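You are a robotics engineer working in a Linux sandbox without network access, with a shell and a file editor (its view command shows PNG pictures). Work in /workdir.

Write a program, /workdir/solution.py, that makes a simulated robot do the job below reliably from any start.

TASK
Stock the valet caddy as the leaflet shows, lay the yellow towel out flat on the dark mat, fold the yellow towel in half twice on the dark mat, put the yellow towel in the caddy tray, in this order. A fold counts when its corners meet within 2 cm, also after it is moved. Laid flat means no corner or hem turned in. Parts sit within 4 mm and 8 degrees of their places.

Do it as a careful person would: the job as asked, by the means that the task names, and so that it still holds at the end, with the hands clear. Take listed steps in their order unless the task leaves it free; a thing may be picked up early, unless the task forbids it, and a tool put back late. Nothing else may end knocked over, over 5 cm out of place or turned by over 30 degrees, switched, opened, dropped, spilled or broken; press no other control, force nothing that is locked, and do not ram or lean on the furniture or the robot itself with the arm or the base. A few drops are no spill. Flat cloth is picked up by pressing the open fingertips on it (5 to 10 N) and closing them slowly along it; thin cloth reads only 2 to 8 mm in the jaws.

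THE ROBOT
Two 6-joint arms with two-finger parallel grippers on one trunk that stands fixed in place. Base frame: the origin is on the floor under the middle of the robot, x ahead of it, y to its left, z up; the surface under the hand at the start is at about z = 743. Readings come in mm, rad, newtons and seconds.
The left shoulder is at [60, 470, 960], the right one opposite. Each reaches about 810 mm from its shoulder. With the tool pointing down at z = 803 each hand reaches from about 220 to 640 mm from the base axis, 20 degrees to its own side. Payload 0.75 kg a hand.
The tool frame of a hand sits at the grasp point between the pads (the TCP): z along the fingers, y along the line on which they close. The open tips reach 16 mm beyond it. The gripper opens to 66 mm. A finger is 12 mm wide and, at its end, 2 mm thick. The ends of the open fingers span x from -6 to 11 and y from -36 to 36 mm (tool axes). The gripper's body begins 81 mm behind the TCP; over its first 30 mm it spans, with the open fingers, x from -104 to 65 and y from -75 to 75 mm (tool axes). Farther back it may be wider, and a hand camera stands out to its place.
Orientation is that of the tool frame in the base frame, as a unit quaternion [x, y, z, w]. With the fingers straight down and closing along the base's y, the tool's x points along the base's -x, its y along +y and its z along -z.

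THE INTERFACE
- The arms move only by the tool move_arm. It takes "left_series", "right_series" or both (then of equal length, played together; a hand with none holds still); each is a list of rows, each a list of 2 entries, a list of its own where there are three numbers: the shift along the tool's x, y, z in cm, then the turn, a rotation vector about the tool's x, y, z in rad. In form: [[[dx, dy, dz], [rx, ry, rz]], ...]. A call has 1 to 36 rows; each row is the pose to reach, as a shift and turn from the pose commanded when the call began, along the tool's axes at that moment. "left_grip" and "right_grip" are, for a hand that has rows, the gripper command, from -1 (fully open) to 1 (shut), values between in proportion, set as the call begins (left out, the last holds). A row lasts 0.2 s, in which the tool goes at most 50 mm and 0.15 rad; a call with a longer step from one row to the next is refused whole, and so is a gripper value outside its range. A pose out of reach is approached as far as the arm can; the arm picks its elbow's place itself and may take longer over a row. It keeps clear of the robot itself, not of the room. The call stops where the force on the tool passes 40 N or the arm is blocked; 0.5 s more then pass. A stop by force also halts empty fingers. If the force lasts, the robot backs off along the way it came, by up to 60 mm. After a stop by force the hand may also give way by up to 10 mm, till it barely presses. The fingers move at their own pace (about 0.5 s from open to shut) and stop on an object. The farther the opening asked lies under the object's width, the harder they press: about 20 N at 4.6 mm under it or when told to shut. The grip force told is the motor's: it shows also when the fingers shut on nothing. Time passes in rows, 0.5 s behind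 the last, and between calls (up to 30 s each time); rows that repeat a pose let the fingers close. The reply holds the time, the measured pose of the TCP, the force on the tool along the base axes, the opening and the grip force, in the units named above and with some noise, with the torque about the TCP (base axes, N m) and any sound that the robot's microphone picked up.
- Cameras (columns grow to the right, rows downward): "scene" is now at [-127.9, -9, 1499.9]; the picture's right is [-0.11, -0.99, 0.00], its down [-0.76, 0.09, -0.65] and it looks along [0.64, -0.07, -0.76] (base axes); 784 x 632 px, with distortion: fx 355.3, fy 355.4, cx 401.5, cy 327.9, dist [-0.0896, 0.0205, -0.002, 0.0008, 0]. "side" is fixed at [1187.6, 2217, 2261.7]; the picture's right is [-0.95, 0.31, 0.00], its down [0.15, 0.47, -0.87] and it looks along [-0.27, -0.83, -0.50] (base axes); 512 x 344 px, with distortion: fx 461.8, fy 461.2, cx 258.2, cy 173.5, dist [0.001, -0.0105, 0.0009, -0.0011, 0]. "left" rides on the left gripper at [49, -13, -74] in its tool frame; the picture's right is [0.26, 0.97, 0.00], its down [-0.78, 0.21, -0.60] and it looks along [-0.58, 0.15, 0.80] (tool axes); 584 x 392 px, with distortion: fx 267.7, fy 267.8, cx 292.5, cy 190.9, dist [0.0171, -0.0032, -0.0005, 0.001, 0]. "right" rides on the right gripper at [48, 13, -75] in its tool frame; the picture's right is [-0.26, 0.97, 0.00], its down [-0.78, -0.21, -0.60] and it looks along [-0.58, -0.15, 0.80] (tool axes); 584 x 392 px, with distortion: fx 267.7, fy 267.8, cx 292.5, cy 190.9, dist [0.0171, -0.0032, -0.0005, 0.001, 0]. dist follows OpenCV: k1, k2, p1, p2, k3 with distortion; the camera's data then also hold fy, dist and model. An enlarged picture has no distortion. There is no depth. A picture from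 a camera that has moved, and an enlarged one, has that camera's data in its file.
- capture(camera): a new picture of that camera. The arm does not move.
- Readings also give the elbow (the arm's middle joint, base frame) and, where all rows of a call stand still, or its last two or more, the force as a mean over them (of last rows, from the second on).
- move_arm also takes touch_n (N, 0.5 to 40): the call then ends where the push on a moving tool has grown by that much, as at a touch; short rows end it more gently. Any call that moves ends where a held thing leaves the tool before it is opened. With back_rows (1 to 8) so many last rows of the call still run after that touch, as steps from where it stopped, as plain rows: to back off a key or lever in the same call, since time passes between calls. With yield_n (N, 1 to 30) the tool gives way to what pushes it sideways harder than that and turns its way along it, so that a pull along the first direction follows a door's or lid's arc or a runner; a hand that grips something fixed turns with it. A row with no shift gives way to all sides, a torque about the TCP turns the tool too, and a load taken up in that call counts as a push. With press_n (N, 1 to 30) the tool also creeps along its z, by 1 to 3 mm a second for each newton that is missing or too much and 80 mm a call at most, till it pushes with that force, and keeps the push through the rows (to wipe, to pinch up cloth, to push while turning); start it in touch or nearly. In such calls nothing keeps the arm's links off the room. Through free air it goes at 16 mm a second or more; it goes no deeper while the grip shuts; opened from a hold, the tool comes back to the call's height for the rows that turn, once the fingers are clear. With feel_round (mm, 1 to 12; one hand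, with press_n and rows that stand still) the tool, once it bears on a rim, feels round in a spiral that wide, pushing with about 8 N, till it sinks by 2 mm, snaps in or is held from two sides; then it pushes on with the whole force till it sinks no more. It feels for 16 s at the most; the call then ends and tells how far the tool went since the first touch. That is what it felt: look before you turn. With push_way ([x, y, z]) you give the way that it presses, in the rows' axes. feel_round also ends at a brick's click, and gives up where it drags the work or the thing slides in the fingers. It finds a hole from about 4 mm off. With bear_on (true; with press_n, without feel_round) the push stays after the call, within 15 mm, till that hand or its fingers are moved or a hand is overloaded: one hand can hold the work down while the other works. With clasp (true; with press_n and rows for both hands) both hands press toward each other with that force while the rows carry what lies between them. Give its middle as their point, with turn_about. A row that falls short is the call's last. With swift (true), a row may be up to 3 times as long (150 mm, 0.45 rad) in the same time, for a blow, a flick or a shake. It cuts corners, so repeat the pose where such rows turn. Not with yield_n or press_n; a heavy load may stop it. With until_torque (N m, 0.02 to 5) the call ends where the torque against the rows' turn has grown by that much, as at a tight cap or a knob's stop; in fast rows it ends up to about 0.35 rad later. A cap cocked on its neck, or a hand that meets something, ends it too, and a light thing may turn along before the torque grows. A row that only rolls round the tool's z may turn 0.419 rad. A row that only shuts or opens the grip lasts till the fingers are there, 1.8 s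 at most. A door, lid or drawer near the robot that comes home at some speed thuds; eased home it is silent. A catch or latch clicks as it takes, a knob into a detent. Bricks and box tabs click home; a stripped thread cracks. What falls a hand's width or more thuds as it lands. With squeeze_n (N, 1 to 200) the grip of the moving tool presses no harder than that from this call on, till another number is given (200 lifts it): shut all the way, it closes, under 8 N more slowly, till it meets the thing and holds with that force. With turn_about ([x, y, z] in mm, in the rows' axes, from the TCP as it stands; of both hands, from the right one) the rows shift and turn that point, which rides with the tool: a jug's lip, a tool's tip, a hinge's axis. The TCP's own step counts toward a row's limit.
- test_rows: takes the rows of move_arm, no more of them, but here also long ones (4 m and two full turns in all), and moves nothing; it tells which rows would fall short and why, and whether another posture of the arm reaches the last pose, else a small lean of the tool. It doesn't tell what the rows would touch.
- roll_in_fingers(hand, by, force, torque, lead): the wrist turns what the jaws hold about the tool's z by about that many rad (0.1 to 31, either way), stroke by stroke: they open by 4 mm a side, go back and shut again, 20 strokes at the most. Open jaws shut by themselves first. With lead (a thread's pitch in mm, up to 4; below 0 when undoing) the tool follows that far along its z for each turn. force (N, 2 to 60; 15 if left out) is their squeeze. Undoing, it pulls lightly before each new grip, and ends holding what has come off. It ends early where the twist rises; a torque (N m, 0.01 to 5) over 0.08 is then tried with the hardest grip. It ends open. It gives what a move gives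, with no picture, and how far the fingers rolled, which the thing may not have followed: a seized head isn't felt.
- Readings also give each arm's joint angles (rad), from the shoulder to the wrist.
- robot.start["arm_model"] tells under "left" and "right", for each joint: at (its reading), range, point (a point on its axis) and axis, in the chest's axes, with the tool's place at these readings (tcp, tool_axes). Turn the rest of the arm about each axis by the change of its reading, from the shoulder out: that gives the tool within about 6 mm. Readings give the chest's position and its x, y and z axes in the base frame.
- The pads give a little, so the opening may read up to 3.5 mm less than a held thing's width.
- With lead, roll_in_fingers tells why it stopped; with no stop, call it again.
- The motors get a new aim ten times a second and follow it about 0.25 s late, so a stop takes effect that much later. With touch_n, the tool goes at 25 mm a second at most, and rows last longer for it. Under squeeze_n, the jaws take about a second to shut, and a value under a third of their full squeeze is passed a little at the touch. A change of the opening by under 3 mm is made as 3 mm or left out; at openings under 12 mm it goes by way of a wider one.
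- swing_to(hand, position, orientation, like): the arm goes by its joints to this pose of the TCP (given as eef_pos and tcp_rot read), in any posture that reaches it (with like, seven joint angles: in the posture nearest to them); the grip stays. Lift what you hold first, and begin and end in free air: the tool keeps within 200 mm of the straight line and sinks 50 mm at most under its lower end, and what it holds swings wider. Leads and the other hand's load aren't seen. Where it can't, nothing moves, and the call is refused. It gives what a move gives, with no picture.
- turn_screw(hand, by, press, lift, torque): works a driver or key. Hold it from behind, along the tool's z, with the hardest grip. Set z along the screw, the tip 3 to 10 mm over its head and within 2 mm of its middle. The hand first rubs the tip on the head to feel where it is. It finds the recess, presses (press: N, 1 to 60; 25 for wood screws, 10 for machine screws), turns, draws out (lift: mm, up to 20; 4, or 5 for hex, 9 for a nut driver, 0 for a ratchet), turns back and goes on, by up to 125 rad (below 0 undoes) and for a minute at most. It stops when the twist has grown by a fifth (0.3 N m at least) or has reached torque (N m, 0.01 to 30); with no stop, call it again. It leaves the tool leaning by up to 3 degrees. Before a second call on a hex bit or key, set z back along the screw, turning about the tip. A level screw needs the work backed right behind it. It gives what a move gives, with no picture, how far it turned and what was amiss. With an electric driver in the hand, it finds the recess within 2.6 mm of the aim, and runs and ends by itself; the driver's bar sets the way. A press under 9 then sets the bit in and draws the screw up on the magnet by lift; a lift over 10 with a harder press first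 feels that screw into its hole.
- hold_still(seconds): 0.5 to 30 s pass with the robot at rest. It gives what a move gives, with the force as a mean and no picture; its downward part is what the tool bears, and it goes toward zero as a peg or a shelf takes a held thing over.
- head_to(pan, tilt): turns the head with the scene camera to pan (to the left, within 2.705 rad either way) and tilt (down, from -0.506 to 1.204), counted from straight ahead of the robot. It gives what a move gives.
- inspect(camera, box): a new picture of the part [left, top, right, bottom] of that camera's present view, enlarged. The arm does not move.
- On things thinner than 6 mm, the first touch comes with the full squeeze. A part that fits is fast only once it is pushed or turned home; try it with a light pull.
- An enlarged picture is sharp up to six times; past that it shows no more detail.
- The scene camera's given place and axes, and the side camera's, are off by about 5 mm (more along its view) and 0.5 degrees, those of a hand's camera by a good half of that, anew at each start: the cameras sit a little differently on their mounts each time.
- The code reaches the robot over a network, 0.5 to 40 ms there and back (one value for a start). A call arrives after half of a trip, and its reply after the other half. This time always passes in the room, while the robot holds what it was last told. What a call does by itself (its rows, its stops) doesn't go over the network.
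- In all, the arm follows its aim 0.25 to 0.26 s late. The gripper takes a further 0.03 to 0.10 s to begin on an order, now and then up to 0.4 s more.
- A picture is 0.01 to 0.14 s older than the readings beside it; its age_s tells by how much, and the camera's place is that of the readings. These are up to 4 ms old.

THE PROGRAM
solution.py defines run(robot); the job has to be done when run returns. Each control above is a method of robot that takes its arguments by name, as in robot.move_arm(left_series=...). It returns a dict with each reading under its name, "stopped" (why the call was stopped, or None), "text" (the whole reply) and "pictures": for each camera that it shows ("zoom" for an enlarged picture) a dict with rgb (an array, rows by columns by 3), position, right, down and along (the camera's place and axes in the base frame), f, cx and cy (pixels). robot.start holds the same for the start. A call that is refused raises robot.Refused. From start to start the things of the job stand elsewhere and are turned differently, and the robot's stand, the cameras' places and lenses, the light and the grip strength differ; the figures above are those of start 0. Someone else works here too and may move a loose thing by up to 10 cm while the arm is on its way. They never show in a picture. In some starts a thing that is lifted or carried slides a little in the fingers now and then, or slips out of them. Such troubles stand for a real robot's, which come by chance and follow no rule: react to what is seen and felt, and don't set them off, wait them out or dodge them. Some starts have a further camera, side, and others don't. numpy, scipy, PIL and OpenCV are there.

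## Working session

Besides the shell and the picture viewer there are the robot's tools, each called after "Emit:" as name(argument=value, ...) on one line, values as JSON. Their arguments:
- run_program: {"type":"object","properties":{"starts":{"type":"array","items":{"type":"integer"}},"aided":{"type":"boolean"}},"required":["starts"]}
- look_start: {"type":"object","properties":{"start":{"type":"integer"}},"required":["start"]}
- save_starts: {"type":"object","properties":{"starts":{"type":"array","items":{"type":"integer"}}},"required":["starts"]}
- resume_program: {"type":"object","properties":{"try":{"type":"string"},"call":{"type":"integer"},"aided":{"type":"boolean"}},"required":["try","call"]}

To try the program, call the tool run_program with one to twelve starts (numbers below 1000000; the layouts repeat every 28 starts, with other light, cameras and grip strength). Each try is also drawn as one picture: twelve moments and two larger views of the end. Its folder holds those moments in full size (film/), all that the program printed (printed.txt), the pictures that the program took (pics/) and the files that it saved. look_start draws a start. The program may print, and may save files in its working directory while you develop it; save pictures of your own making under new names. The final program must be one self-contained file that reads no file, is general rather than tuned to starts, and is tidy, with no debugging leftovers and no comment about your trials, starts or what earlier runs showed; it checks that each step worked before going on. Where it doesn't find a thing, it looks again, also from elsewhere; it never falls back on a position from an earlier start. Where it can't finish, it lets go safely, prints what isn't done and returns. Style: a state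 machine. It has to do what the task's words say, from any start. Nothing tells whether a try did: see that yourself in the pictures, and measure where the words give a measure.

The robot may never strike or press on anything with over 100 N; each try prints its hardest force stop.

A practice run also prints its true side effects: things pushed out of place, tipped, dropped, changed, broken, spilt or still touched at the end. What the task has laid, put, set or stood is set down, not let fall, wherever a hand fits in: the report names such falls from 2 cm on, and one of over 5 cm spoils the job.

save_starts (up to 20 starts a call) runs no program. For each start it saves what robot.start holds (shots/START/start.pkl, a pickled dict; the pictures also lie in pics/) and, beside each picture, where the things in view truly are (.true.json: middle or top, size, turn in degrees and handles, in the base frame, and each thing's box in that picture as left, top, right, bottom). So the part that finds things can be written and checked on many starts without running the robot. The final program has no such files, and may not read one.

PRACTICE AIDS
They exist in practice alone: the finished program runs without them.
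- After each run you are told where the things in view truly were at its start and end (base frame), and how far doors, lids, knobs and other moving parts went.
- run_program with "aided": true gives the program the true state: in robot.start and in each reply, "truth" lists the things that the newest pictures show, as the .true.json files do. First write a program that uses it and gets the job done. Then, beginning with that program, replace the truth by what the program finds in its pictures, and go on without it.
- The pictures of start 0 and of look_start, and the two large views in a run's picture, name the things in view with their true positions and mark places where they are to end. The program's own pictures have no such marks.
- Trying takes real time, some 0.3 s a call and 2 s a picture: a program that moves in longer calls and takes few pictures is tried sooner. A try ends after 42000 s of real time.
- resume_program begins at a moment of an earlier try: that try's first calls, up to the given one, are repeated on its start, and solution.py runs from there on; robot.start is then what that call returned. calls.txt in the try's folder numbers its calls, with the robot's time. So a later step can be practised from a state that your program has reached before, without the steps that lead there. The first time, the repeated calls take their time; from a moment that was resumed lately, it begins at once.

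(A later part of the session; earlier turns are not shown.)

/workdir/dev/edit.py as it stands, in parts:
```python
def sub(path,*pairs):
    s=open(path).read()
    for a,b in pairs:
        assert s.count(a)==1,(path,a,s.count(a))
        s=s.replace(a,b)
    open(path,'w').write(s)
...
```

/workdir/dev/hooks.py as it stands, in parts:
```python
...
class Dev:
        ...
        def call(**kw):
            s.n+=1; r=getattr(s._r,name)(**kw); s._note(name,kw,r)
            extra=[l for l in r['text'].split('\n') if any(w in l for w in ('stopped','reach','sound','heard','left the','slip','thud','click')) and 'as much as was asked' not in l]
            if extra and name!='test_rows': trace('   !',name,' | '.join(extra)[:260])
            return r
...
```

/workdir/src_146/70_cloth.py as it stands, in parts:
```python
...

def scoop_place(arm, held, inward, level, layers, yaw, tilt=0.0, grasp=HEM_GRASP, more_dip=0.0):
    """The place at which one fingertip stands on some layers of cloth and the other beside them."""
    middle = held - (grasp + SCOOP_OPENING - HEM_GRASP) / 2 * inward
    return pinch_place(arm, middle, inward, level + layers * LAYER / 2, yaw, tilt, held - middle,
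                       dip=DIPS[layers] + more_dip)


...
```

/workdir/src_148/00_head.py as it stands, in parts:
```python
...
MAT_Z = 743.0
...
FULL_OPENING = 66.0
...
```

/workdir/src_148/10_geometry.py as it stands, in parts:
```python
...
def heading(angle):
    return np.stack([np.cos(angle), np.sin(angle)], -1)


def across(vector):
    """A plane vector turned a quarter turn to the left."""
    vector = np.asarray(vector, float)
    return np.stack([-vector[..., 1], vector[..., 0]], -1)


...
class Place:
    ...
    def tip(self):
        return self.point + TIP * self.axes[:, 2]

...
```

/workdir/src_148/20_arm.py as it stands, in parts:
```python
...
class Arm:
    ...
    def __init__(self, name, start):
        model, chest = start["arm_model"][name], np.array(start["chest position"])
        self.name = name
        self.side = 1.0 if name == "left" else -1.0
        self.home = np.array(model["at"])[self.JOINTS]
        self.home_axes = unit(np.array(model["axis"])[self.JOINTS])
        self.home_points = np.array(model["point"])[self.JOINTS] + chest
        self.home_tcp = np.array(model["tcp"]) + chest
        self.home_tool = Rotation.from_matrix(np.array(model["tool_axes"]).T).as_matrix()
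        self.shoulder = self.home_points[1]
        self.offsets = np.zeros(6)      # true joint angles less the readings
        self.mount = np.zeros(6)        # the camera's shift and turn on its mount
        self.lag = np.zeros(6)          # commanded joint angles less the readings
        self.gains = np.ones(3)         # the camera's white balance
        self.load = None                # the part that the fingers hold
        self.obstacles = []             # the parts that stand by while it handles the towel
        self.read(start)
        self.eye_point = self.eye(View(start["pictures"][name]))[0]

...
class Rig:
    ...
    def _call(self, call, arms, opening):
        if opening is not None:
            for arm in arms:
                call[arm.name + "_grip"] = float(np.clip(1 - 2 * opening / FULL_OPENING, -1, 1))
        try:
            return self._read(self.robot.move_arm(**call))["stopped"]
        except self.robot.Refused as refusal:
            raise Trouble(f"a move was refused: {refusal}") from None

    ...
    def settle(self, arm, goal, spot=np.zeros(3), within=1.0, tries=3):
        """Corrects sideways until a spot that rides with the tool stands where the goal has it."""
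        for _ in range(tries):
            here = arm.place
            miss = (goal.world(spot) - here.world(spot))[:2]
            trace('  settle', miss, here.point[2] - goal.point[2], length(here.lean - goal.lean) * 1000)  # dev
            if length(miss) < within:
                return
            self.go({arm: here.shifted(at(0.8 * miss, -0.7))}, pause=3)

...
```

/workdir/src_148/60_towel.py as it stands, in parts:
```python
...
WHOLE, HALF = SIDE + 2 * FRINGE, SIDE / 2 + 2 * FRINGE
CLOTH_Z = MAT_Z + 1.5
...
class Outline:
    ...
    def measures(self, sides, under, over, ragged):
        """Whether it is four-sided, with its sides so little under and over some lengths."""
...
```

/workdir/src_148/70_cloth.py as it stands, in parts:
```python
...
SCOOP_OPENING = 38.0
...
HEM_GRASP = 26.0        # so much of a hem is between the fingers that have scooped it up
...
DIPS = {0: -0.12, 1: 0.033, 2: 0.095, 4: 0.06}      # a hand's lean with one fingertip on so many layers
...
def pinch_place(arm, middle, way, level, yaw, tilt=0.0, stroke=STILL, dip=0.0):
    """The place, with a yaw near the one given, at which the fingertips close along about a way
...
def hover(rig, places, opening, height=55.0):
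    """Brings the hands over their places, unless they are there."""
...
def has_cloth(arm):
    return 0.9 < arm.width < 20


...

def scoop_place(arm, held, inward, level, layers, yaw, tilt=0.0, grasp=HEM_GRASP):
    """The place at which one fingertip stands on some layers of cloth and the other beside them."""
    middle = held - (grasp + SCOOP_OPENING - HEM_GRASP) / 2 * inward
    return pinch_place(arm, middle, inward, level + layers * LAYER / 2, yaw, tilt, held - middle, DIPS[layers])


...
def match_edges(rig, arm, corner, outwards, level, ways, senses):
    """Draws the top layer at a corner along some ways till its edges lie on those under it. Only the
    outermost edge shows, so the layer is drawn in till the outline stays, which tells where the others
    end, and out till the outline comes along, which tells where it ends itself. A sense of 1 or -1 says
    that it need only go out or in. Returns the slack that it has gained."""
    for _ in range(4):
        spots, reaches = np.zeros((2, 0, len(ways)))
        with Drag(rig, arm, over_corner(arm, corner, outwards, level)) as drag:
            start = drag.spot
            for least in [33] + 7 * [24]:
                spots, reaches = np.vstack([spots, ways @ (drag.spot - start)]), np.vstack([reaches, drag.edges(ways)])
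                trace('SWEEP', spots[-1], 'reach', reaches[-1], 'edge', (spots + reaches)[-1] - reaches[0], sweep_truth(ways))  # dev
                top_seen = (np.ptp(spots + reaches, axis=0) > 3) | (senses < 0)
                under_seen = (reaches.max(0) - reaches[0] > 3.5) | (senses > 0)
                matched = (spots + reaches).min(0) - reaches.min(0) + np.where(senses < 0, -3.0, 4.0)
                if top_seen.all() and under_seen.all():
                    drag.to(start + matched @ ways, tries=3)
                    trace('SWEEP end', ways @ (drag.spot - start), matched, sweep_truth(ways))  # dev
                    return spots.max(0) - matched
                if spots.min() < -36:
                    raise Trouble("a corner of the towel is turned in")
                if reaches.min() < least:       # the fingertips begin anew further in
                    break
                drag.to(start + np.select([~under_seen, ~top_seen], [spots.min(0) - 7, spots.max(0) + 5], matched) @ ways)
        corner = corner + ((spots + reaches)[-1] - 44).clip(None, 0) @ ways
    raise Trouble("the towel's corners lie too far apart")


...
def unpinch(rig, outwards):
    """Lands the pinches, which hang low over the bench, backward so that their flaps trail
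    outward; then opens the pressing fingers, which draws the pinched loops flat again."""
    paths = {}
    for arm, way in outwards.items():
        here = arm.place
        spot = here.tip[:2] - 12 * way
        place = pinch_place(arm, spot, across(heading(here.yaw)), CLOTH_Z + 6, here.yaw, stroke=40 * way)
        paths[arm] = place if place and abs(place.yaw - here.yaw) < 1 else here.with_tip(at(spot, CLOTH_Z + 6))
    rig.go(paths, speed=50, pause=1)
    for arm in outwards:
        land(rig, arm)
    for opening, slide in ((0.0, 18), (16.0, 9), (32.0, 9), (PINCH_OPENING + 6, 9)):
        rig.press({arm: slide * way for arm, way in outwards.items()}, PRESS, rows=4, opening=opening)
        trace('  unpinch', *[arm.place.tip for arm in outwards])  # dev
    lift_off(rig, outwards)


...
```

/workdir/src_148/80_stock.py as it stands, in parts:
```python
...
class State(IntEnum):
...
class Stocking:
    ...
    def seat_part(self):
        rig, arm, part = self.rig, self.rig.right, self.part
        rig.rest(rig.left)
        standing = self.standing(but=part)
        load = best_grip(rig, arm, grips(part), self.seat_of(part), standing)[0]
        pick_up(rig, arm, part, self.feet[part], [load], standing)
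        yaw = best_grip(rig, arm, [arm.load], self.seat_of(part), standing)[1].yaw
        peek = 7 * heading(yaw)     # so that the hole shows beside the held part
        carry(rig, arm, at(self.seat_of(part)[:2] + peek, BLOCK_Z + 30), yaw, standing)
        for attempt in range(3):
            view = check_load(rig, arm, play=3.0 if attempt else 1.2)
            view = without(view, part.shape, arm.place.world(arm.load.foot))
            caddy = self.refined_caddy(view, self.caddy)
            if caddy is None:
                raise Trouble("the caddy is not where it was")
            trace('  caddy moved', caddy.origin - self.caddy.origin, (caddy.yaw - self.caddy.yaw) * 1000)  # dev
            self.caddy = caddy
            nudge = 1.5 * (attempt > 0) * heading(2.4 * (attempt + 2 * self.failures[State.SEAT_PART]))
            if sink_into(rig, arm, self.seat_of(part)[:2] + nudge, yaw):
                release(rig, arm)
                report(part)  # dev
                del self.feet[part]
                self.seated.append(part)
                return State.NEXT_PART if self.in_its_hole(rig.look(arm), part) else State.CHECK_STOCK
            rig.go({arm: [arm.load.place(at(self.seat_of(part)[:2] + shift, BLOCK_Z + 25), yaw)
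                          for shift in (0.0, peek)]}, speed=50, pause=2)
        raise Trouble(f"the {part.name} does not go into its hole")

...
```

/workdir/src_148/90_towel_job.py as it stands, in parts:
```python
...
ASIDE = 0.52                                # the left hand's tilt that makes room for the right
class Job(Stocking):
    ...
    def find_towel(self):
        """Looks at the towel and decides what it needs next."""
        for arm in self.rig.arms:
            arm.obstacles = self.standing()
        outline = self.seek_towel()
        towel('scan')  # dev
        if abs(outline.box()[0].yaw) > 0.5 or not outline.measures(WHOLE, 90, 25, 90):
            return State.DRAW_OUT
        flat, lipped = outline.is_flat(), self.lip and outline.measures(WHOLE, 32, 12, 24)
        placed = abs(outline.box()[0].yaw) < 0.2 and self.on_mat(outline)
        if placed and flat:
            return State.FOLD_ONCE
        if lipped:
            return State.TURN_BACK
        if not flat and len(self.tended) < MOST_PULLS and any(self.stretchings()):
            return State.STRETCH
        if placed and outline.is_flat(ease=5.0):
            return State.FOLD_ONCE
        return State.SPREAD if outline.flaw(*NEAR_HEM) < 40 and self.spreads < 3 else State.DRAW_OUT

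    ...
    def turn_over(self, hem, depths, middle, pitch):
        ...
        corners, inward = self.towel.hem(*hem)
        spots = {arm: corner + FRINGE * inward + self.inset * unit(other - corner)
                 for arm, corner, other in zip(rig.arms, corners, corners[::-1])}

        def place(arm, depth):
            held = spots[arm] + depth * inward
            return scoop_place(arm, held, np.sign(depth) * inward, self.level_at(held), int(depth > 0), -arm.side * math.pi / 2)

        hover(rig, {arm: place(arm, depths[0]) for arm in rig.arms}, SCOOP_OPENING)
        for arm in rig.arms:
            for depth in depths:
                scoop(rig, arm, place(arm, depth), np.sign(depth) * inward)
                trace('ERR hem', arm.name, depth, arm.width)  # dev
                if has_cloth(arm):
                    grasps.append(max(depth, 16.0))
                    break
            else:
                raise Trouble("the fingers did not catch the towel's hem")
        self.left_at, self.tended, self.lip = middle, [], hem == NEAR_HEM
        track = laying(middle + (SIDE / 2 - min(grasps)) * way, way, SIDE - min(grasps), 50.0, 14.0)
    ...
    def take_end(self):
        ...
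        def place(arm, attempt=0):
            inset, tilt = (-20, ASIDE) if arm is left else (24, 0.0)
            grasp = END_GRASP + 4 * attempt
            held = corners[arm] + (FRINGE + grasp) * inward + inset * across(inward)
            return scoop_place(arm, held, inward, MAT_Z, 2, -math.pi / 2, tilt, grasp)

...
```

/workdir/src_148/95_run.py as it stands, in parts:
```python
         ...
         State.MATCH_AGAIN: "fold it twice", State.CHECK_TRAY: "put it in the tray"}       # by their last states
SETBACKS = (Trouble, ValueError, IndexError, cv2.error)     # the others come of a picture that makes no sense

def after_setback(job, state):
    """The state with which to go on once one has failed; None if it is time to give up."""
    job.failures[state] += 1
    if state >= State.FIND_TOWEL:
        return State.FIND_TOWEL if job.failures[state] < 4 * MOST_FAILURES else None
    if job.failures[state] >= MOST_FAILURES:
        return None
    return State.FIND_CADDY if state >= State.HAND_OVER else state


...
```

```bash
cd /workdir; cat > /tmp/e1.py <<'EOF'
import sys; sys.path.insert(0,'dev')
from edit import *
R='/workdir/src/95_run.py'
sub(C,("""        here = arm.place
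        spot = here.tip[:2] - 12 * way
        place = pinch_place(arm, spot, across(heading(here.yaw)), CLOTH_Z + 6, here.yaw, stroke=40 * way)
""","""        here = arm.place
        spot, closing = here.tip[:2] - 12 * way, across(heading(here.yaw))
        place = pinch_place(arm, spot, closing, CLOTH_Z + 6, here.yaw, stroke=40 * way, dip=-0.05 * way @ closing)
"""),
("""    outward; then opens the pressing fingers, which draws the pinched loops flat again.""","""    outward; then opens the fingers, of which the outer ones press and draw the pinched loops flat."""),
("""def scoop_place(arm, held, inward, level, layers, yaw, tilt=0.0, grasp=HEM_GRASP):""","""def scoop_place(arm, held, inward, level, layers, yaw, tilt=0.0, grasp=HEM_GRASP, more_dip=0.0):"""),
("""held - middle, DIPS[layers])""","""held - middle, DIPS[layers] + more_dip)"""),
("""    return 0.9 < arm.width < 20""","""    return arm.shut and 0.9 < arm.width < 20"""),
("np.where(senses < 0, -3.0, 4.0)","np.where(senses < 0, -1.0, 4.0)"))
sub(A,("""        self.load = None                # the part that the fingers hold
""","""        self.shut = False               # whether the fingers are told to shut
        self.load = None                # the part that the fingers hold
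"""),
("""                call[arm.name + "_grip"] = float(np.clip(1 - 2 * opening / FULL_OPENING, -1, 1))
""","""                call[arm.name + "_grip"] = float(np.clip(1 - 2 * opening / FULL_OPENING, -1, 1))
                arm.shut = opening == 0
"""))
sub(J,("""            inset, tilt = (-20, ASIDE) if arm is left else (24, 0.0)
""","""            inset, tilt, dips = (-20, ASIDE, attempt + 1) if arm is left else (24, 0.0, attempt)
"""),
("""            return scoop_place(arm, held, inward, MAT_Z, 2, -math.pi / 2, tilt, grasp)""","""            return scoop_place(arm, held, inward, MAT_Z, 2, -math.pi / 2, tilt, grasp, 0.045 * dips)"""),
("""            for attempt in range(3):
                held = scoop""","""            for attempt in range(4):
                held = scoop"""),
("outline.measures(WHOLE, 90, 25, 90)","outline.measures(WHOLE, 60, 25, 90)"),
("""        hover(rig, {arm: place(arm, depths[0]) for arm in rig.arms}, SCOOP_OPENING)
        for arm in rig.arms:
            for depth in depths:
""","""        reached = {arm: [depth for depth in depths if place(arm, depth)] or depths for arm in rig.arms}
        hover(rig, {arm: place(arm, reached[arm][0]) for arm in rig.arms}, SCOOP_OPENING)
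        for arm in rig.arms:
            for depth in reached[arm]:
"""))
sub(R,("""SETBACKS =""","""RESUMPTIONS = {State.MATCH_ONCE: State.MATCH_ONCE, State.FOLD_AGAIN: State.MATCH_ONCE,       # which keep the folds
               State.MATCH_AGAIN: State.MATCH_AGAIN, State.STOW: State.MATCH_AGAIN, State.CHECK_TRAY: State.CHECK_TRAY}
SETBACKS ="""),
("""    if state >= State.FIND_TOWEL:
""","""    if state in RESUMPTIONS and job.failures[state] % 3:
        return RESUMPTIONS[state]
    if state >= State.FIND_TOWEL:
"""))
EOF
python3 /tmp/e1.py; cat src/40_kit.py
```

```text
# ---------------------------------------------------------------- seeing the kit

@dataclass(frozen=True)
class Shape:
    """A turned part: its size, and the height above its foot at which it is gripped."""
    height: float
    radius: float
    top_radius: float
    shoulder: float
    cap: float
    grip: float


BOTTLE = Shape(height=120.0, radius=21.0, top_radius=12.3, shoulder=88.0, cap=16.0, grip=66.0)
STICK = Shape(height=85.0, radius=12.0, top_radius=12.0, shoulder=85.0, cap=0.0, grip=65.0)


@dataclass(frozen=True)
class Part:
    name: str
    shape: Shape
    colour: str


PARTS = [Part("glass cleaner bottle", BOTTLE, "blue"), Part("wax bottle", BOTTLE, "orange"),
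         Part("wheel cleaner bottle", BOTTLE, "red"), Part("touch-up paint stick", STICK, "black"),
         Part("lacquer stick", STICK, "white"), Part("door seal stick", STICK, "green"),
         Part("lock oil stick", STICK, "purple")]
# Hue and its tolerance in degrees, and the least saturation.
HUES = {"red": (0, 11, 0.5), "orange": (22, 10, 0.55), "yellow": (47, 14, 0.36), "green": (127, 28, 0.25),
        "teal": (188, 14, 0.25), "blue": (220, 14, 0.5), "purple": (270, 22, 0.22)}

# The caddy in its own frame: a block with holes, and the tray toward -y.
BLOCK_Z, HOLE_Z, TRAY_Z, RIM_Z = 780.0, 748.0, 744.0, 766.0
BLOCK = np.array([[-102.0, 42.0], [102.0, 42.0], [102.0, 161.0], [-102.0, 161.0]])
TRAY_MIDDLE, TRAY_HALF = np.array([0.0, -59.0]), 96.0
HOLES = {BOTTLE: np.array([[x, 126.5] for x in (-68.0, 0.0, 68.0)]),
         STICK: np.array([[x, 67.5] for x in (-76.5, -25.5, 25.5, 76.5)])}
HOLE_PLAY = 2.0


def ramp(value, low, high):
    return np.clip((value - low) / (high - low), 0, 1)


def likeness(rgb, colour):
    """How much each pixel looks like a colour, from 0 to 1."""
    hue, saturation, value = cv2.split(cv2.cvtColor(blurred(rgb, 0.8) / 255, cv2.COLOR_RGB2HSV))
    light = np.percentile(value, 85)
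    if colour == "white":
        return ramp(saturation, 0.13, 0.07) * ramp(value, 0.85 * light, 1.12 * light)
    if colour == "black":
        around = cv2.morphologyEx(value, cv2.MORPH_CLOSE, np.ones((45, 45)))
        return ramp(value / (around + 0.02), 0.8, 0.55) * ramp(saturation * value, 0.1, 0.06)
    middle, tolerance, least = HUES[colour]
    return (ramp(np.abs((hue - middle + 180) % 360 - 180), 1.2 * tolerance, 0.8 * tolerance)
            * ramp(saturation, 0.85 * least, 1.15 * least) * ramp(value, 0.08, 0.16))


def plan_grid(low, high, step):
    """Points on the bench, indexed by x and then by y."""
    return np.dstack(np.meshgrid(*(np.arange(a, b, step) for a, b in zip(low, high)), indexing="ij"))


def ring(radius, count=32):
    """A circle as short edge segments."""
    angles = np.linspace(0, 2 * math.pi, count, endpoint=False)
    return radius * heading(angles[:, None] + [0.0, 0.02])


def line(start, end, count=10):
    shares = np.linspace(0.05, 0.95, count)[:, None] + [0.0, 0.01]
    return start + shares[..., None] * (end - start)


def fit_edges(view, model, spans, colour=None):
    """The values, each within its span, at which the model's edge segments best meet edges
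    in the picture, and the contrast along them there. With a colour, each segment has a third
    point, on the side where that colour is to be."""
    spans = np.array(spans, float)
    values = np.zeros(len(spans))
    steps = np.linspace(-1, 1, {2: 61, 3: 21, 4: 11}[len(spans)])
    trials = np.array(list(itertools.product(steps, repeat=len(spans))), np.float32)
    like = likeness(view.rgb, colour) if colour else None
    for share in (1.0, 0.25, 0.08):
        segments = model(values)
        seen = view.sees(segments[:, 0])
        if seen.sum() < 12:
            return values, 0.0
        pixels = view.project(segments[seen])
        normals = across(unit(pixels[:, 1] - pixels[:, 0]))
        shifts = np.array([((view.project(model(values + change)[seen, 0]) - pixels[:, 0]) * normals).sum(1)
                           for change in np.diag(share * spans)], np.float32)
        reach = math.ceil(np.abs(shifts).sum(0).max()) + 8
        spots = pixels[:, :1] + np.arange(-reach, reach, 0.25)[:, None] * normals[:, None]

        def slope(image, width):
            return ndimage.gaussian_filter1d(pick(image, spots), 4 * width, axis=1, order=1) * 10 * width

        light = ndimage.gaussian_filter1d(pick(view.rgb, spots).mean(2), 16, axis=1)
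        strength = np.sqrt(np.tanh(2 * length(slope(view.rgb, 1.0)) / (light + 25)) / 2)
        if colour:
            inward = np.sign(((pixels[:, 2] - pixels[:, 0]) * normals).sum(1))
            strength *= 1 + 0.8 * np.clip(1.5 * inward[:, None] * slope(like, 1.5), -1, 0.4)
        strength *= pick(view.free, spots) > 0.99
        stride = 4 * (steps[1] - steps[0]) * np.abs(shifts).mean(1).max()
        strength = ndimage.maximum_filter1d(strength, 1 + 2 * int(stride / 2), axis=1)
        scores = strength[np.arange(len(pixels)), np.rint((trials @ shifts + reach) * 4).astype(int)]
        best = (scores.mean(1) - 0.01 * ((values / spans + share * trials) ** 2).sum(1)).argmax()
        values = values + share * spans * trials[best]
    return values, float(scores[best].mean() ** 2)


def part_edges(shape, foot, axis, eye):
    """The edges by which a part with this foot and axis shows to an eye, each with a point on
    the side of the body's colour, or its own start where that is neither side."""
    side = unit(np.cross(axis, eye - foot))
    plane = np.array([side, np.cross(axis, side)])      # its second axis points away from the eye
    rim, sole = ring(shape.top_radius) @ plane, ring(shape.radius - 0.3)[19:30] @ plane
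    far, near = foot + shape.height * axis + rim[:17], foot + (shape.height - shape.cap) * axis + rim[19:30]
    edges = [(far, far[:, :1] - (shape.cap == 0) * 0.5 * rim[:17, :1]),
             (near, near[:, :1] - (shape.cap > 0) * 5 * axis),
             (foot + axis + sole, foot + 9 * axis + sole[:, :1])]
    tangent = math.asin(min(shape.radius / max((foot - eye) @ plane[1], 1.0), 0.9))
    for angle in (-tangent, math.pi + tangent):
        outward = shape.radius * heading(angle) @ plane
        flank = line(foot + outward + 0.1 * shape.shoulder * axis, foot + outward + shape.shoulder * axis, 14)
        edges.append((flank, flank[:, :1] - 0.5 * outward))
    return np.concatenate([np.concatenate(pair, 1) for pair in edges])


def roundness(view, grid, z, radius):
    """How well a level circle about each point of a grid shows as an edge, from 0 to 1."""
    step = round(grid[1, 0, 0] - grid[0, 0, 0])
    points = at(plan_grid(grid[0, 0], grid[-1, -1] + 0.5, 1.0), z)
    slope = np.gradient(blurred(np.log(view.sample(blurred(view.rgb.mean(2), 0.7), points) + 12), 0.8))
    strength = np.tanh(np.hypot(*slope) / 0.04) * view.sees(points)
    offsets = plan_grid([-16, -16], [17, 17], 1.0)
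    band = np.exp(-((length(offsets) - radius) / 1.2) ** 2)
    slope_angle, band_angle = np.arctan2(*slope), np.arctan2(offsets[..., 0], offsets[..., 1])
    match = sum(cv2.filter2D(strength * wave(2 * slope_angle), -1, band * wave(2 * band_angle) / band.sum())
                for wave in (np.cos, np.sin))
    return ndimage.maximum_filter(match, step)[::step, ::step]


def find_parts(views, parts, low, high, level=BENCH_Z):
    """Where the parts stand within a rectangle, and how sure each is (0 to 1)."""
    step = 3.0
    grid = plan_grid(np.subtract(low, 40), np.add(high, 40), step)
    totals, weights = ({part: np.zeros(grid.shape[:2]) for part in parts} for _ in range(2))

    def mean_over(image, radius, inner=None):
        offsets = length(plan_grid([-36, -36], [37, 37], step))
        kernel = ((offsets <= radius) & (offsets >= (inner or 0))).astype(np.float32)
        return cv2.filter2D(image, -1, kernel / kernel.sum())

    for view in views:
        for part in parts:
            shape = part.shape
            body = likeness(view.rgb, part.colour) * view.free
            top = likeness(view.rgb, "white") * view.free if shape is BOTTLE else body
            high_up, lower = (at(grid, level + z) for z in (shape.height, 0.85 * shape.shoulder))
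            face, rim = view.sample(top, high_up), shape.top_radius
            score = mean_over(face, rim - 3) - 1.1 * mean_over(face, rim + 9, rim + 3)
            if shape is BOTTLE:
                score = np.minimum(score + 0.3, 2 * mean_over(view.sample(body, lower), shape.radius - 2))
            elif part.colour == "black":
                column = [view.sample(body, at(grid, level + z)) for z in (12, 52, 68)]
                flank = sum(mean_over(face, rim - 4) - 0.8 * mean_over(face, rim + 12, rim + 4)
                            for face in column) / len(column)
                score = ramp(flank, 0.0, 0.3) * 1.8 * (roundness(view, grid, level + shape.height, rim) - 0.3)
            elif part.colour == "white":
                capped = sum(likeness(view.rgb, other.colour) for other in PARTS if other.shape is BOTTLE)
                score = score - 3 * mean_over(view.sample(capped, high_up), rim + 7)
            weight = mean_over(view.sample(view.free, high_up), rim + 6) > 0.97
            weight = weight * ramp(-unit(high_up - view.origin)[..., 2], 0.45, 0.75)
            totals[part] += weight * np.maximum(score, 0)
            weights[part] += weight
    found = {}
    for part in parts:
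        scores = totals[part] / (weights[part] + 0.3) * np.all((grid >= low) & (grid <= high), -1)
        best = np.unravel_index(scores.argmax(), scores.shape)
        found[part] = grid[best], float(scores[best])
    return found


def measure_standing(view, part, foot):
    """The foot of an upright part, refined on its edges; None if they do not show."""
    shift, contrast = fit_edges(
        view, lambda shift: part_edges(part.shape, foot + at(shift, 0.0), UP, view.origin), [10, 10], part.colour)
    return foot + at(shift, 0.0) if contrast > 0.22 else None


def without(view, shape, foot, axis=UP):
    """A copy of a view in which a part counts as hiding what is behind it."""
    side = unit(np.cross(axis, [1.0, 0.0, 0.0]))
    circle = ring(1.0)[:, 0] @ [side, np.cross(axis, side)]
    sections = ((0.0, shape.radius), (shape.shoulder, shape.radius), (shape.height, shape.top_radius))
    return view.behind([np.vstack([foot + z * axis + (radius + 2) * circle for z, radius in sections])])


def find_caddy(views, low, high):
    """The caddy's frame within a rectangle of the bench, and how sure it is (0 to 1)."""
    step = 4.0
    grid = plan_grid(np.subtract(low, 200), np.add(high, 200), step)
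    points = at(grid, BLOCK_Z)
    votes, counts = np.zeros(grid.shape[:2]), np.zeros(grid.shape[:2])
    for view in views:
        value = view.rgb.max(2)
        teal = likeness(view.rgb, "teal")
        if teal.sum() > 300:
            teal = teal * (value > 0.62 * np.percentile(value[teal > 0.5], 70))
        seen = view.sees(points) & (unit(points - view.origin)[..., 2] < -0.5)
        votes += seen * (2 * view.sample(teal, points) - 1)
        counts += seen
    evidence = (votes / np.maximum(counts, 1)).astype(np.float32)
    around, best = plan_grid([-208, -208], [209, 209], step), (0.0, None)
    for yaw in np.arange(-math.pi, math.pi, 0.06):
        local = Frame(np.zeros(2), yaw).local(around)
        beyond = (np.abs(local) - BLOCK[2]).max(-1)
        pattern = np.where(beyond < 0, np.where(local[..., 1] > BLOCK[0, 1], 1.0, 0.25), -1.0 * (beyond < 20))
        for shape, holes in HOLES.items():
            pattern[length(local[..., None, :] - holes).min(-1) < shape.radius] = -2.0
        scores = cv2.filter2D(evidence, -1, (pattern / np.abs(pattern).sum()).astype(np.float32))
        if scores.max() > best[0]:
            best = float(scores.max()), Frame(grid[np.unravel_index(scores.argmax(), scores.shape)], yaw)
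    return best[1], best[0]


def measure_caddy(view, caddy, filled=()):
    """The caddy's frame, refined on the block's outline and its empty holes; None if they do
    not show."""
    edges = [line(BLOCK[i - 1], BLOCK[i], 24) for i in range(4)]
    for shape, holes in HOLES.items():
        edges += [hole + ring(shape.radius + HOLE_PLAY) for hole in holes
                  if not any(length(hole - other) < 1 for other in filled)]
    edges = np.concatenate(edges)

    def moved(values):
        block = Frame(caddy.world(BLOCK.mean(0)) + values[:2], caddy.yaw + values[2])
        return Frame(block.world(-BLOCK.mean(0)), block.yaw)

    values, contrast = fit_edges(view, lambda values: at(moved(values).world(edges), BLOCK_Z), [8, 8, 0.06])
    trace('caddy contrast', contrast)  # dev
    return moved(values) if contrast > 0.22 else None


def caddy_drawings(view):
    """The corner pixels of dark four-sided drawings on white paper, the squarest first."""
    colour = blurred(view.rgb, 0.7)
    value, chroma = colour.max(2), np.ptp(colour, axis=2)
    paper = (chroma < 0.16 * value) & (value > 0.7 * np.percentile(value[view.free], 90))
    found = []
    for contour in cv2.findContours(paper.astype(np.uint8), cv2.RETR_LIST, cv2.CHAIN_APPROX_NONE)[0]:
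        area, hull = cv2.contourArea(contour), cv2.convexHull(contour)
        if area < 0.003 * view.lens[0, 0] ** 2 or len(hull) < 4:
            continue
        corners = cv2.approxPolyN(hull.astype(np.float32), 4).reshape(-1, 2)
        inside = cv2.fillConvexPoly(np.zeros(paper.shape, np.uint8), hull, 1) > 0
        red, green, blue = np.median(colour[inside], 0)
        filling = area / (cv2.contourArea(corners) + 1)
        if (len(corners) == 4 and filling > 0.88 and view.free[inside].all()
                and min(green, blue) > 1.2 * red and paper[inside].mean() < 0.3):
            found.append((filling, corners))
    return [corners for _, corners in sorted(found, key=lambda pair: -pair[0])]


def read_drawing(view, corners):
    """Each part's hole as a drawing of the caddy from above shows it; None if it does not."""
    if cv2.contourArea(corners, oriented=True) > 0:
        corners = corners[::-1]
    outline = np.float32([[-102, -161], [102, -161], [102, 161], [-102, 161]])
    patch = plan_grid([-1, -1], [1.01, 1.01], 0.1).reshape(-1, 2)
    patch = patch[length(patch) <= 1]
    maps = {part: likeness(view.rgb, part.colour) for part in PARTS}
    maps[PARTS[4]] = ramp(view.rgb.min(2) / np.percentile(view.rgb.min(2), 90), 0.45, 0.65)
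    for turn in range(4):
        warp = cv2.getPerspectiveTransform(outline, np.roll(corners, turn, 0).astype(np.float32))
        layout, clear = {}, True
        for shape, holes in HOLES.items():
            parts = [part for part in PARTS if part.shape is shape]
            spots = cv2.perspectiveTransform(holes[:, None] + (shape.radius + 8) * patch, warp)
            shares = np.array([pick(maps[part], spots).mean(1) * (part.colour != "black") for part in parts])
            trace('shares', turn, shares)  # dev
            for row, column in zip(*linear_sum_assignment(-shares)):
                layout[parts[row]] = holes[column]
                rivals = np.delete(shares[row], column).max()
                clear &= parts[row].colour == "black" or shares[row, column] > 0.03 + 2 * rivals
        if clear:
            return layout
    return None
```

```bash
cd /workdir; cat src/50_handling.py; cat src/10_geometry.py
```

```text
# ---------------------------------------------------------------- handling the parts

HOVER_Z = 905.0     # the open fingers clear the bottles


def hand_points(opening):
    """Points on the fingers, the camera and the gripper's body, in the tool's axes."""
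    points = []
    for (z0, xs0, ys0), (z1, xs1, ys1) in zip(FINGER_SECTIONS, FINGER_SECTIONS[1:]):
        for share in np.linspace(0, 1, 5):
            xs, ys = (np.add(a, share * np.subtract(b, a)) for a, b in ((xs0, xs1), (ys0, ys1)))
            points += [[x, side * (opening / 2 + y), z0 + share * (z1 - z0)] for side in (1, -1)
                       for x in np.linspace(*xs, 3) for y in np.linspace(*ys, 3)]
    points += [[x, y, -62] for x in (35, 55, 75) for y in (-35, 0, 35)]
    points += [[x, y, -90 if x < -45 else -81] for x in np.linspace(-104, 65, 9) for y in np.linspace(-75, 75, 7)]
    return np.array(points + [[-104, y, z] for y in (-25, 0, 25) for z in (-105, -130, -150)])


def clearance(place, opening, standing):
    """How far the hand at a place stays from the robot's deck and the standing parts."""
    points, body = place.world(hand_points(opening)), place.world(BODY_POINTS)
    gaps = [np.maximum(body[:, 0] - DECK_X, body[:, 2] - DECK_Z) - 10]
    for shape, foot in standing:
        apart, above = length(points[:, :2] - foot[:2]), points[:, 2] - foot[2]
        gaps += [np.maximum(apart - shape.radius, above - shape.height + shape.cap),
                 np.maximum(apart - shape.top_radius, above - shape.height)]
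    return np.concatenate(gaps).min()


@dataclass
class Load:
    """How an upright part sits in the fingers: its foot in the tool's axes, and how far the
    tool leans along its heading."""
    part: Part
    foot: np.ndarray
    pitch: float

    @classmethod
    def planned(cls, part, pitch):
        return cls(part, part.shape.grip * np.array([math.sin(pitch), 0.0, math.cos(pitch)]), pitch)

    @property
    def shape(self):
        return self.part.shape

    @property
    def axis(self):
        return -np.array([math.sin(self.pitch), 0.0, math.cos(self.pitch)])

    @property
    def opening(self):
        return 2 * self.shape.radius + 11

    def place(self, foot, yaw):
        """The tool's place with the part upright on this foot."""
        place = Place(np.zeros(3), yaw, self.pitch * heading(yaw))
        return place.shifted(foot - place.world(self.foot))


def ranked_grips(arm, loads, foot, standing):
    """Pairs of load and tool place for a part standing on this foot, the best first."""
    found = []
    for load, roll in itertools.product(loads, np.arange(-2.6, 2.61, 0.13)):
        place = load.place(foot, arm.azimuth(foot) + roll)
        gap = clearance(place, load.opening, standing)
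        found.append((min(gap, 8) + 0.3 * min(gap, 25) - 20 * abs(load.pitch) - 0.7 * abs(roll), load, place))
    spare = at(10 * heading(arm.azimuth(foot)), 50.0)
    for _, load, place in sorted(found, key=lambda entry: -entry[0]):
        if arm.reaches(place, place.shifted(spare)):
            yield load, place


def best_grip(rig, arm, loads, foot, standing):
    for load, place in itertools.islice(ranked_grips(arm, loads, foot, standing), 0, 200, 2):
        if foot[0] > DECK_X + 90 or rig.allows(arm, place.shifted([-4.0, 0.0, 0.0])):
            trace('  grip gap', clearance(place, load.opening, standing), 'pitch', load.pitch, 'roll', place.yaw - arm.azimuth(foot))  # dev
            return load, place
    raise Trouble(f"the {arm.name} hand does not reach {np.round(foot)}")


def grips(part):
    return [Load.planned(part, pitch) for pitch in (0.0, 0.12, -0.12, 0.25, -0.25, 0.4, -0.4)]


def measure_held(view, tool, load, play):
    """The load as the hand's picture shows it, however far it has slid along its axis and
    within some play across it; None if the part's edges do not show."""
    def changed(values, slide):
        foot = load.foot - (slide + values[3]) * load.axis + [values[0], values[2], 0.0]
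        return replace(load, foot=foot, pitch=load.pitch + (values[0] - values[1]) / load.shape.height)

    def edges(moved):
        return part_edges(load.shape, tool.world(moved.foot), tool.axes @ moved.axis, view.origin)

    spans = [play, 2.5, play / 3, 3.5]
    fits = [(*fit_edges(view, lambda values: edges(changed(values, slide)), spans, load.part.colour), slide)
            for slide in (0, 6, -6, 12, 18, 24, 30, 36)]
    values, contrast, slide = max(fits, key=lambda fit: fit[1] * (1 - 0.005 * abs(fit[2])))
    trace('  held', values, slide, contrast)  # dev
    return replace(changed(values, slide), pitch=load.pitch) if contrast > 0.2 else None


def felt_load(arm):
    """The load as the fingers' opening tells it: as it was, slid down to its cap, or gone."""
    load, shape = arm.load, arm.load.shape
    if abs(arm.width - 2 * shape.radius) < 7:
        return load
    if abs(arm.width - 2 * shape.top_radius) < 6:
        slide = max(shape.height - shape.cap + load.foot @ load.axis, 0.0)
        return replace(load, foot=load.foot - slide * load.axis)
    return None


def feel_load(arm):
    arm.load = felt_load(arm)
    if arm.load is None:
        raise Trouble("a part is not in the fingers")


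def check_load(rig, arm, play=1.2):
    """Makes sure that the part is still in the fingers, and takes in how it sits there."""
    feel_load(arm)
    view = rig.look(arm)
    keep('held', view, tool=arm.place, load=(arm.load.foot, arm.load.pitch, arm.load.shape.height), part=arm.load.part.name)  # dev
    arm.load = measure_held(view, arm.place, arm.load, play) or arm.load
    return view


def pick_up(rig, arm, part, foot, loads, standing):
    """Takes an upright part, after a close look for it, and lifts it a little."""
    for _ in range(3):
        load, place = best_grip(rig, arm, loads, foot, standing)
        hover = arm.within_reach(place.at_height(HOVER_Z))
        rig.travel(arm, hover, height=HOVER_Z + 30, opening=load.opening, pause=2)
        view = rig.look(arm)
        xy, sure = find_parts([view], [part], foot[:2] - 110, foot[:2] + 110)[part]
        keep('hover', view, part=part.name, foot=foot)  # dev
        least = 0.18 if length(xy - foot[:2]) < 10 else 0.35
        seen = measure_standing(view, part, at(xy, foot[2])) if sure > least else None
        trace(part.colour, 'seen', sure, xy - foot[:2], None if seen is None else seen - foot)  # dev
        if seen is None:
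            break
        moved, foot = length(seen - foot), seen
        if moved < 15:
            return grasp(rig, arm, load, foot, place.yaw)
    raise Trouble(f"the {part.name} is not where it was")


def grasp(rig, arm, load, foot, yaw):
    place = load.place(foot, yaw)
    above = place.at_height(foot[2] + load.shape.height + TIP + 10)
    rig.go({arm: above}, speed=80, pause=3)
    rig.settle(arm, above, within=2.0)
    if rig.move({arm: place}, touch_n=14, pause=2) and arm.place.point[2] > place.point[2] + 8:
        rig.go({arm: above}, speed=80)
        raise Trouble("the fingers met something on the way down")
    rig.settle(arm, place, within=2.0, tries=2)
    rig.stay([arm], 3, opening=0.0)
    up = UP @ arm.place.axes
    arm.load = Load(load.part, arm.place.local(foot) * [1, 0, 1], math.atan2(-up[0], -up[2]))
    trace('  shut', arm.width, arm.place.local(foot), up * 1000)  # dev
    rig.move({arm: arm.load.place(foot + 25 * UP, yaw)}, speed=80, pause=1)
    check_load(rig, arm, play=4.0)


def carry(rig, arm, foot, yaw, standing, lowest=BENCH_Z + 25):
    """Brings the held part's foot to a point, as low as the standing parts allow."""
    load, here = arm.load, arm.place
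    start = here.world(load.foot)
    shares = np.linspace(0, 1, 40)
    track = start + shares[:, None] * (foot - start)
    level = max(lowest, start[2], foot[2])
    for level in np.arange(level, BENCH_Z + 165, 15):
        places = [load.place(at(point, level), here.yaw + share * (yaw - here.yaw))
                  for point, share in zip(track, shares)]
        if (all(clearance(place, arm.width, standing) > 25 for place in places)
                and np.all(track[:, 0] > DECK_X + load.shape.radius + 20)
                and all(level > other[2] + shape.height + 22
                        or length(track[:, :2] - other[:2]).min() > shape.radius + load.shape.radius + 25
                        for shape, other in standing)):
            break
    lifted, over = (arm.within_reach(load.place(at(end, level), turn)) for end, turn in ((start, here.yaw), (foot, yaw)))
    trace('  carry at', level)  # dev
    for leg, (goal, speed) in enumerate([(lifted, 100), (lifted, 100), (over, 180), (load.place(foot, yaw), 80)]):
        goal = goal.shifted(goal.axes @ (load.foot - arm.load.foot))
        if length(goal.point - arm.place.point) > 6:
            stopped = rig.move({arm: goal}, speed=speed, pause=2)
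            feel_load(arm)
            if stopped:
                raise Trouble(f"a carry ended early: {stopped}")
        if leg == 0:        # a part that has slid is lifted further before it sets out
            check_load(rig, arm)


def release(rig, arm):
    """Opens a little and draws the fingers straight up off the part."""
    load, arm.load = arm.load, None
    rig.stay([arm], 3, opening=load.opening - 2)
    here = arm.place
    rise = here.world(load.foot)[2] + load.shape.height + TIP + 15 - here.point[2]
    rig.go({arm: here.shifted(0.4 * rise * UP)}, speed=50)
    rig.go({arm: arm.within_reach(here.shifted(rise * UP))}, speed=100)
    rig.go({arm: arm.within_reach(here.at_height(HOVER_Z + 30))})


def set_down(rig, arm, spot, standing):
    """Stands the held part on a spot and lets go; returns its foot."""
    yaw = best_grip(rig, arm, [arm.load], spot, standing)[1].yaw
    carry(rig, arm, spot + 30 * UP, yaw, standing)
    check_load(rig, arm)
    rig.go({arm: arm.load.place(spot + 10 * UP, yaw)}, speed=50, pause=1)
    for _ in range(3):
        rig.move({arm: arm.load.place(spot - 3 * UP, yaw)}, touch_n=12, pause=2)
        foot = arm.place.world(arm.load.foot)
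        trace('  set', foot - spot, arm.force)  # dev
        if foot[2] < spot[2] + 3:
            break
    release(rig, arm)
    return at(foot, spot[2])


def sink_into(rig, arm, hole, yaw):
    """Lowers the held part into a hole; tells whether it went in and down to the bottom."""
    load, rim = arm.load, at(hole, BLOCK_Z)
    for height in (12, 6):
        rig.go({arm: load.place(rim + height * UP, yaw)}, speed=40, pause=3)
    rig.settle(arm, load.place(rim + 6 * UP, yaw), load.foot, within=0.8, tries=4)
    here = arm.place
    stopped = rig.move({arm: here.shifted(rim - 9 * UP - here.world(load.foot))}, touch_n=14, pause=2)
    trace('  enter', bool(stopped), arm.place.world(load.foot) - rim, arm.force)  # dev
    if arm.place.world(load.foot)[2] > BLOCK_Z - 4.5:
        return False
    for _ in range(3):
        stopped = rig.move({arm: load.place(at(hole, HOLE_Z), yaw)}, touch_n=14, pause=2)
        trace('  sink', bool(stopped), arm.place.world(load.foot) - rim, arm.force)  # dev
        if arm.place.world(load.foot)[2] < HOLE_Z + 6:
            break
    return arm.place.world(load.foot)[2] < HOLE_Z + 14


# ---------------------------------------------------------------- geometry

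def turned(vector):
    """The rotation matrix of a rotation vector."""
    return cv2.Rodrigues(np.asarray(vector, float))[0]


def turn_of(matrix):
    """The rotation vector of a rotation matrix."""
    return Rotation.from_matrix(matrix).as_rotvec()


def length(vector):
    return np.linalg.norm(vector, axis=-1)


def unit(vector):
    vector = np.asarray(vector, float)
    return vector / (length(vector)[..., None] + 1e-9)


def wrap(angle):
    return (angle + math.pi) % (2 * math.pi) - math.pi


def bearing(vector):
    return math.atan2(vector[1], vector[0])


def heading(angle):
    return np.stack([np.cos(angle), np.sin(angle)], -1)


def across(vector):
    """A plane vector turned a quarter turn to the left."""
    vector = np.asarray(vector, float)
    return np.stack([-vector[..., 1], vector[..., 0]], -1)


def at(xy, z):
    """Plane points raised to the height z."""
    xy = np.asarray(xy, float)[..., :2]
    return np.concatenate([xy, np.broadcast_to(z, xy.shape[:-1])[..., None]], -1)


@dataclass
class Frame:
    """A position and heading on the bench."""
    origin: np.ndarray
    yaw: float

    def world(self, local):
        local = np.asarray(local, float)
        x = heading(self.yaw)
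        return self.origin + local[..., :1] * x + local[..., 1:2] * across(x)

    def local(self, world):
        x = heading(self.yaw)
        offset = np.asarray(world, float)[..., :2] - self.origin
        return np.stack([offset @ x, offset @ across(x)], -1)


@dataclass
class Place:
    """A tool pose: the TCP, the heading the hand camera looks in when the fingers point
    down, and the lean of the fingers from the vertical (direction times angle)."""
    point: np.ndarray
    yaw: float
    lean: np.ndarray = field(default_factory=lambda: np.zeros(2))

    @property
    def axes(self):
        tilt = turned([self.lean[1], -self.lean[0], 0.0])
        return tilt @ turned(self.yaw * UP) @ np.diag([-1.0, 1.0, -1.0])

    @property
    def tip(self):
        return self.point + TIP * self.axes[:, 2]

    @property
    def tilt(self):
        return float(self.lean @ heading(self.yaw))

    def world(self, local):
        return self.point + np.asarray(local, float) @ self.axes.T

    def local(self, world):
        return (np.asarray(world, float) - self.point) @ self.axes

    def shifted(self, shift):
        return replace(self, point=self.point + shift)

    def at_height(self, z):
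        return replace(self, point=at(self.point, z))

    def with_tip(self, tip):
        return self.shifted(tip - self.tip)

    def toward(self, other, share):
        return Place(self.point + share * (other.point - self.point),
                     self.yaw + share * (other.yaw - self.yaw),
                     self.lean + share * (other.lean - self.lean))


class View:
    """A picture with the place and lens of the camera that took it."""

    def __init__(self, picture):
        self.rgb = np.ascontiguousarray(picture["rgb"])
        self.origin = np.array(picture["position"], float)
        u, _, v = np.linalg.svd(np.array([picture["right"], picture["down"], picture["along"]]))
        self.axes = (u @ v).T
        self.lens = np.array([[picture["f"], 0, picture["cx"]],
                              [0, picture.get("fy", picture["f"]), picture["cy"]], [0, 0, 1.0]])
        self.distortion = np.array(picture.get("dist", np.zeros(5)), float)
        self.size = np.array(self.rgb.shape[1::-1])
        self.free = np.ones(self.rgb.shape[:2], bool)       # not hidden by the fingers

    def project(self, points):
        local = (np.asarray(points, float) - self.origin) @ self.axes
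        depth = np.maximum(local[..., 2], 1e-3)
        x, y = local[..., 0] / depth, local[..., 1] / depth
        square = np.minimum(x * x + y * y, 4.0)
        k1, k2, p1, p2, k3 = self.distortion
        gain = 1 + square * (k1 + square * (k2 + square * k3))
        x, y = np.clip(x, -9, 9), np.clip(y, -9, 9)
        u = x * gain + 2 * p1 * x * y + p2 * (square + 2 * x * x)
        v = y * gain + 2 * p2 * x * y + p1 * (square + 2 * y * y)
        return np.stack([u, v], -1) * self.lens.diagonal()[:2] + self.lens[:2, 2]

    def sight(self, pixels):
        """The directions of pixels in the camera's own axes."""
        pixels = np.asarray(pixels, float)
        flat = cv2.undistortPoints(pixels.reshape(-1, 1, 2), self.lens, self.distortion)
        return at(flat.reshape(pixels.shape), 1.0)

    def on_level(self, pixels, z):
        rays = self.sight(pixels) @ self.axes.T
        return self.origin + rays * ((z - self.origin[2]) / np.minimum(rays[..., 2:], -1e-3))

    def sample(self, image, points, outside=0.0):
        return pick(image, self.project(points), outside)

    def behind(self, bodies):
        """A copy in which convex bodies, each given by points, hide a part of the picture."""
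        hidden = np.zeros(self.free.shape, np.uint8)
        for points in bodies:
            pixels = self.project(points).clip(-5000, 5000).round().astype(np.int32)
            cv2.fillConvexPoly(hidden, cv2.convexHull(pixels), 1)
        view = copy.copy(self)
        view.free = self.free & ~grown(hidden, 0.02 * self.lens[0, 0])
        return view

    def sees(self, points):
        return self.sample(self.free.astype(np.float32), points) > 0.99


def pick(image, pixels, outside=0.0):
    """The values of an image at fractional pixels."""
    image = np.asarray(image, np.float32)
    flat = np.asarray(pixels, np.float32).reshape(-1, 2)
    count = len(flat)
    grid = np.resize(flat, (count // 1024 + 1, 1024, 2)) if count else np.zeros((1, 1, 2), np.float32)
    values = cv2.remap(image, grid, None, cv2.INTER_LINEAR, borderValue=(outside,) * 4)
    return values.reshape(-1, *image.shape[2:])[:count].reshape(pixels.shape[:-1] + image.shape[2:])


def blurred(image, sigma):
    return cv2.GaussianBlur(np.asarray(image, np.float32), (0, 0), sigma)


def disc(radius):
    return cv2.getStructuringElement(cv2.MORPH_ELLIPSE, (2 * int(radius) + 1,) * 2)


def grown(mask, radius):
    return cv2.dilate(mask.astype(np.uint8), disc(radius)) > 0


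def shrunk(mask, radius):
    return cv2.erode(mask.astype(np.uint8), disc(radius)) > 0
```

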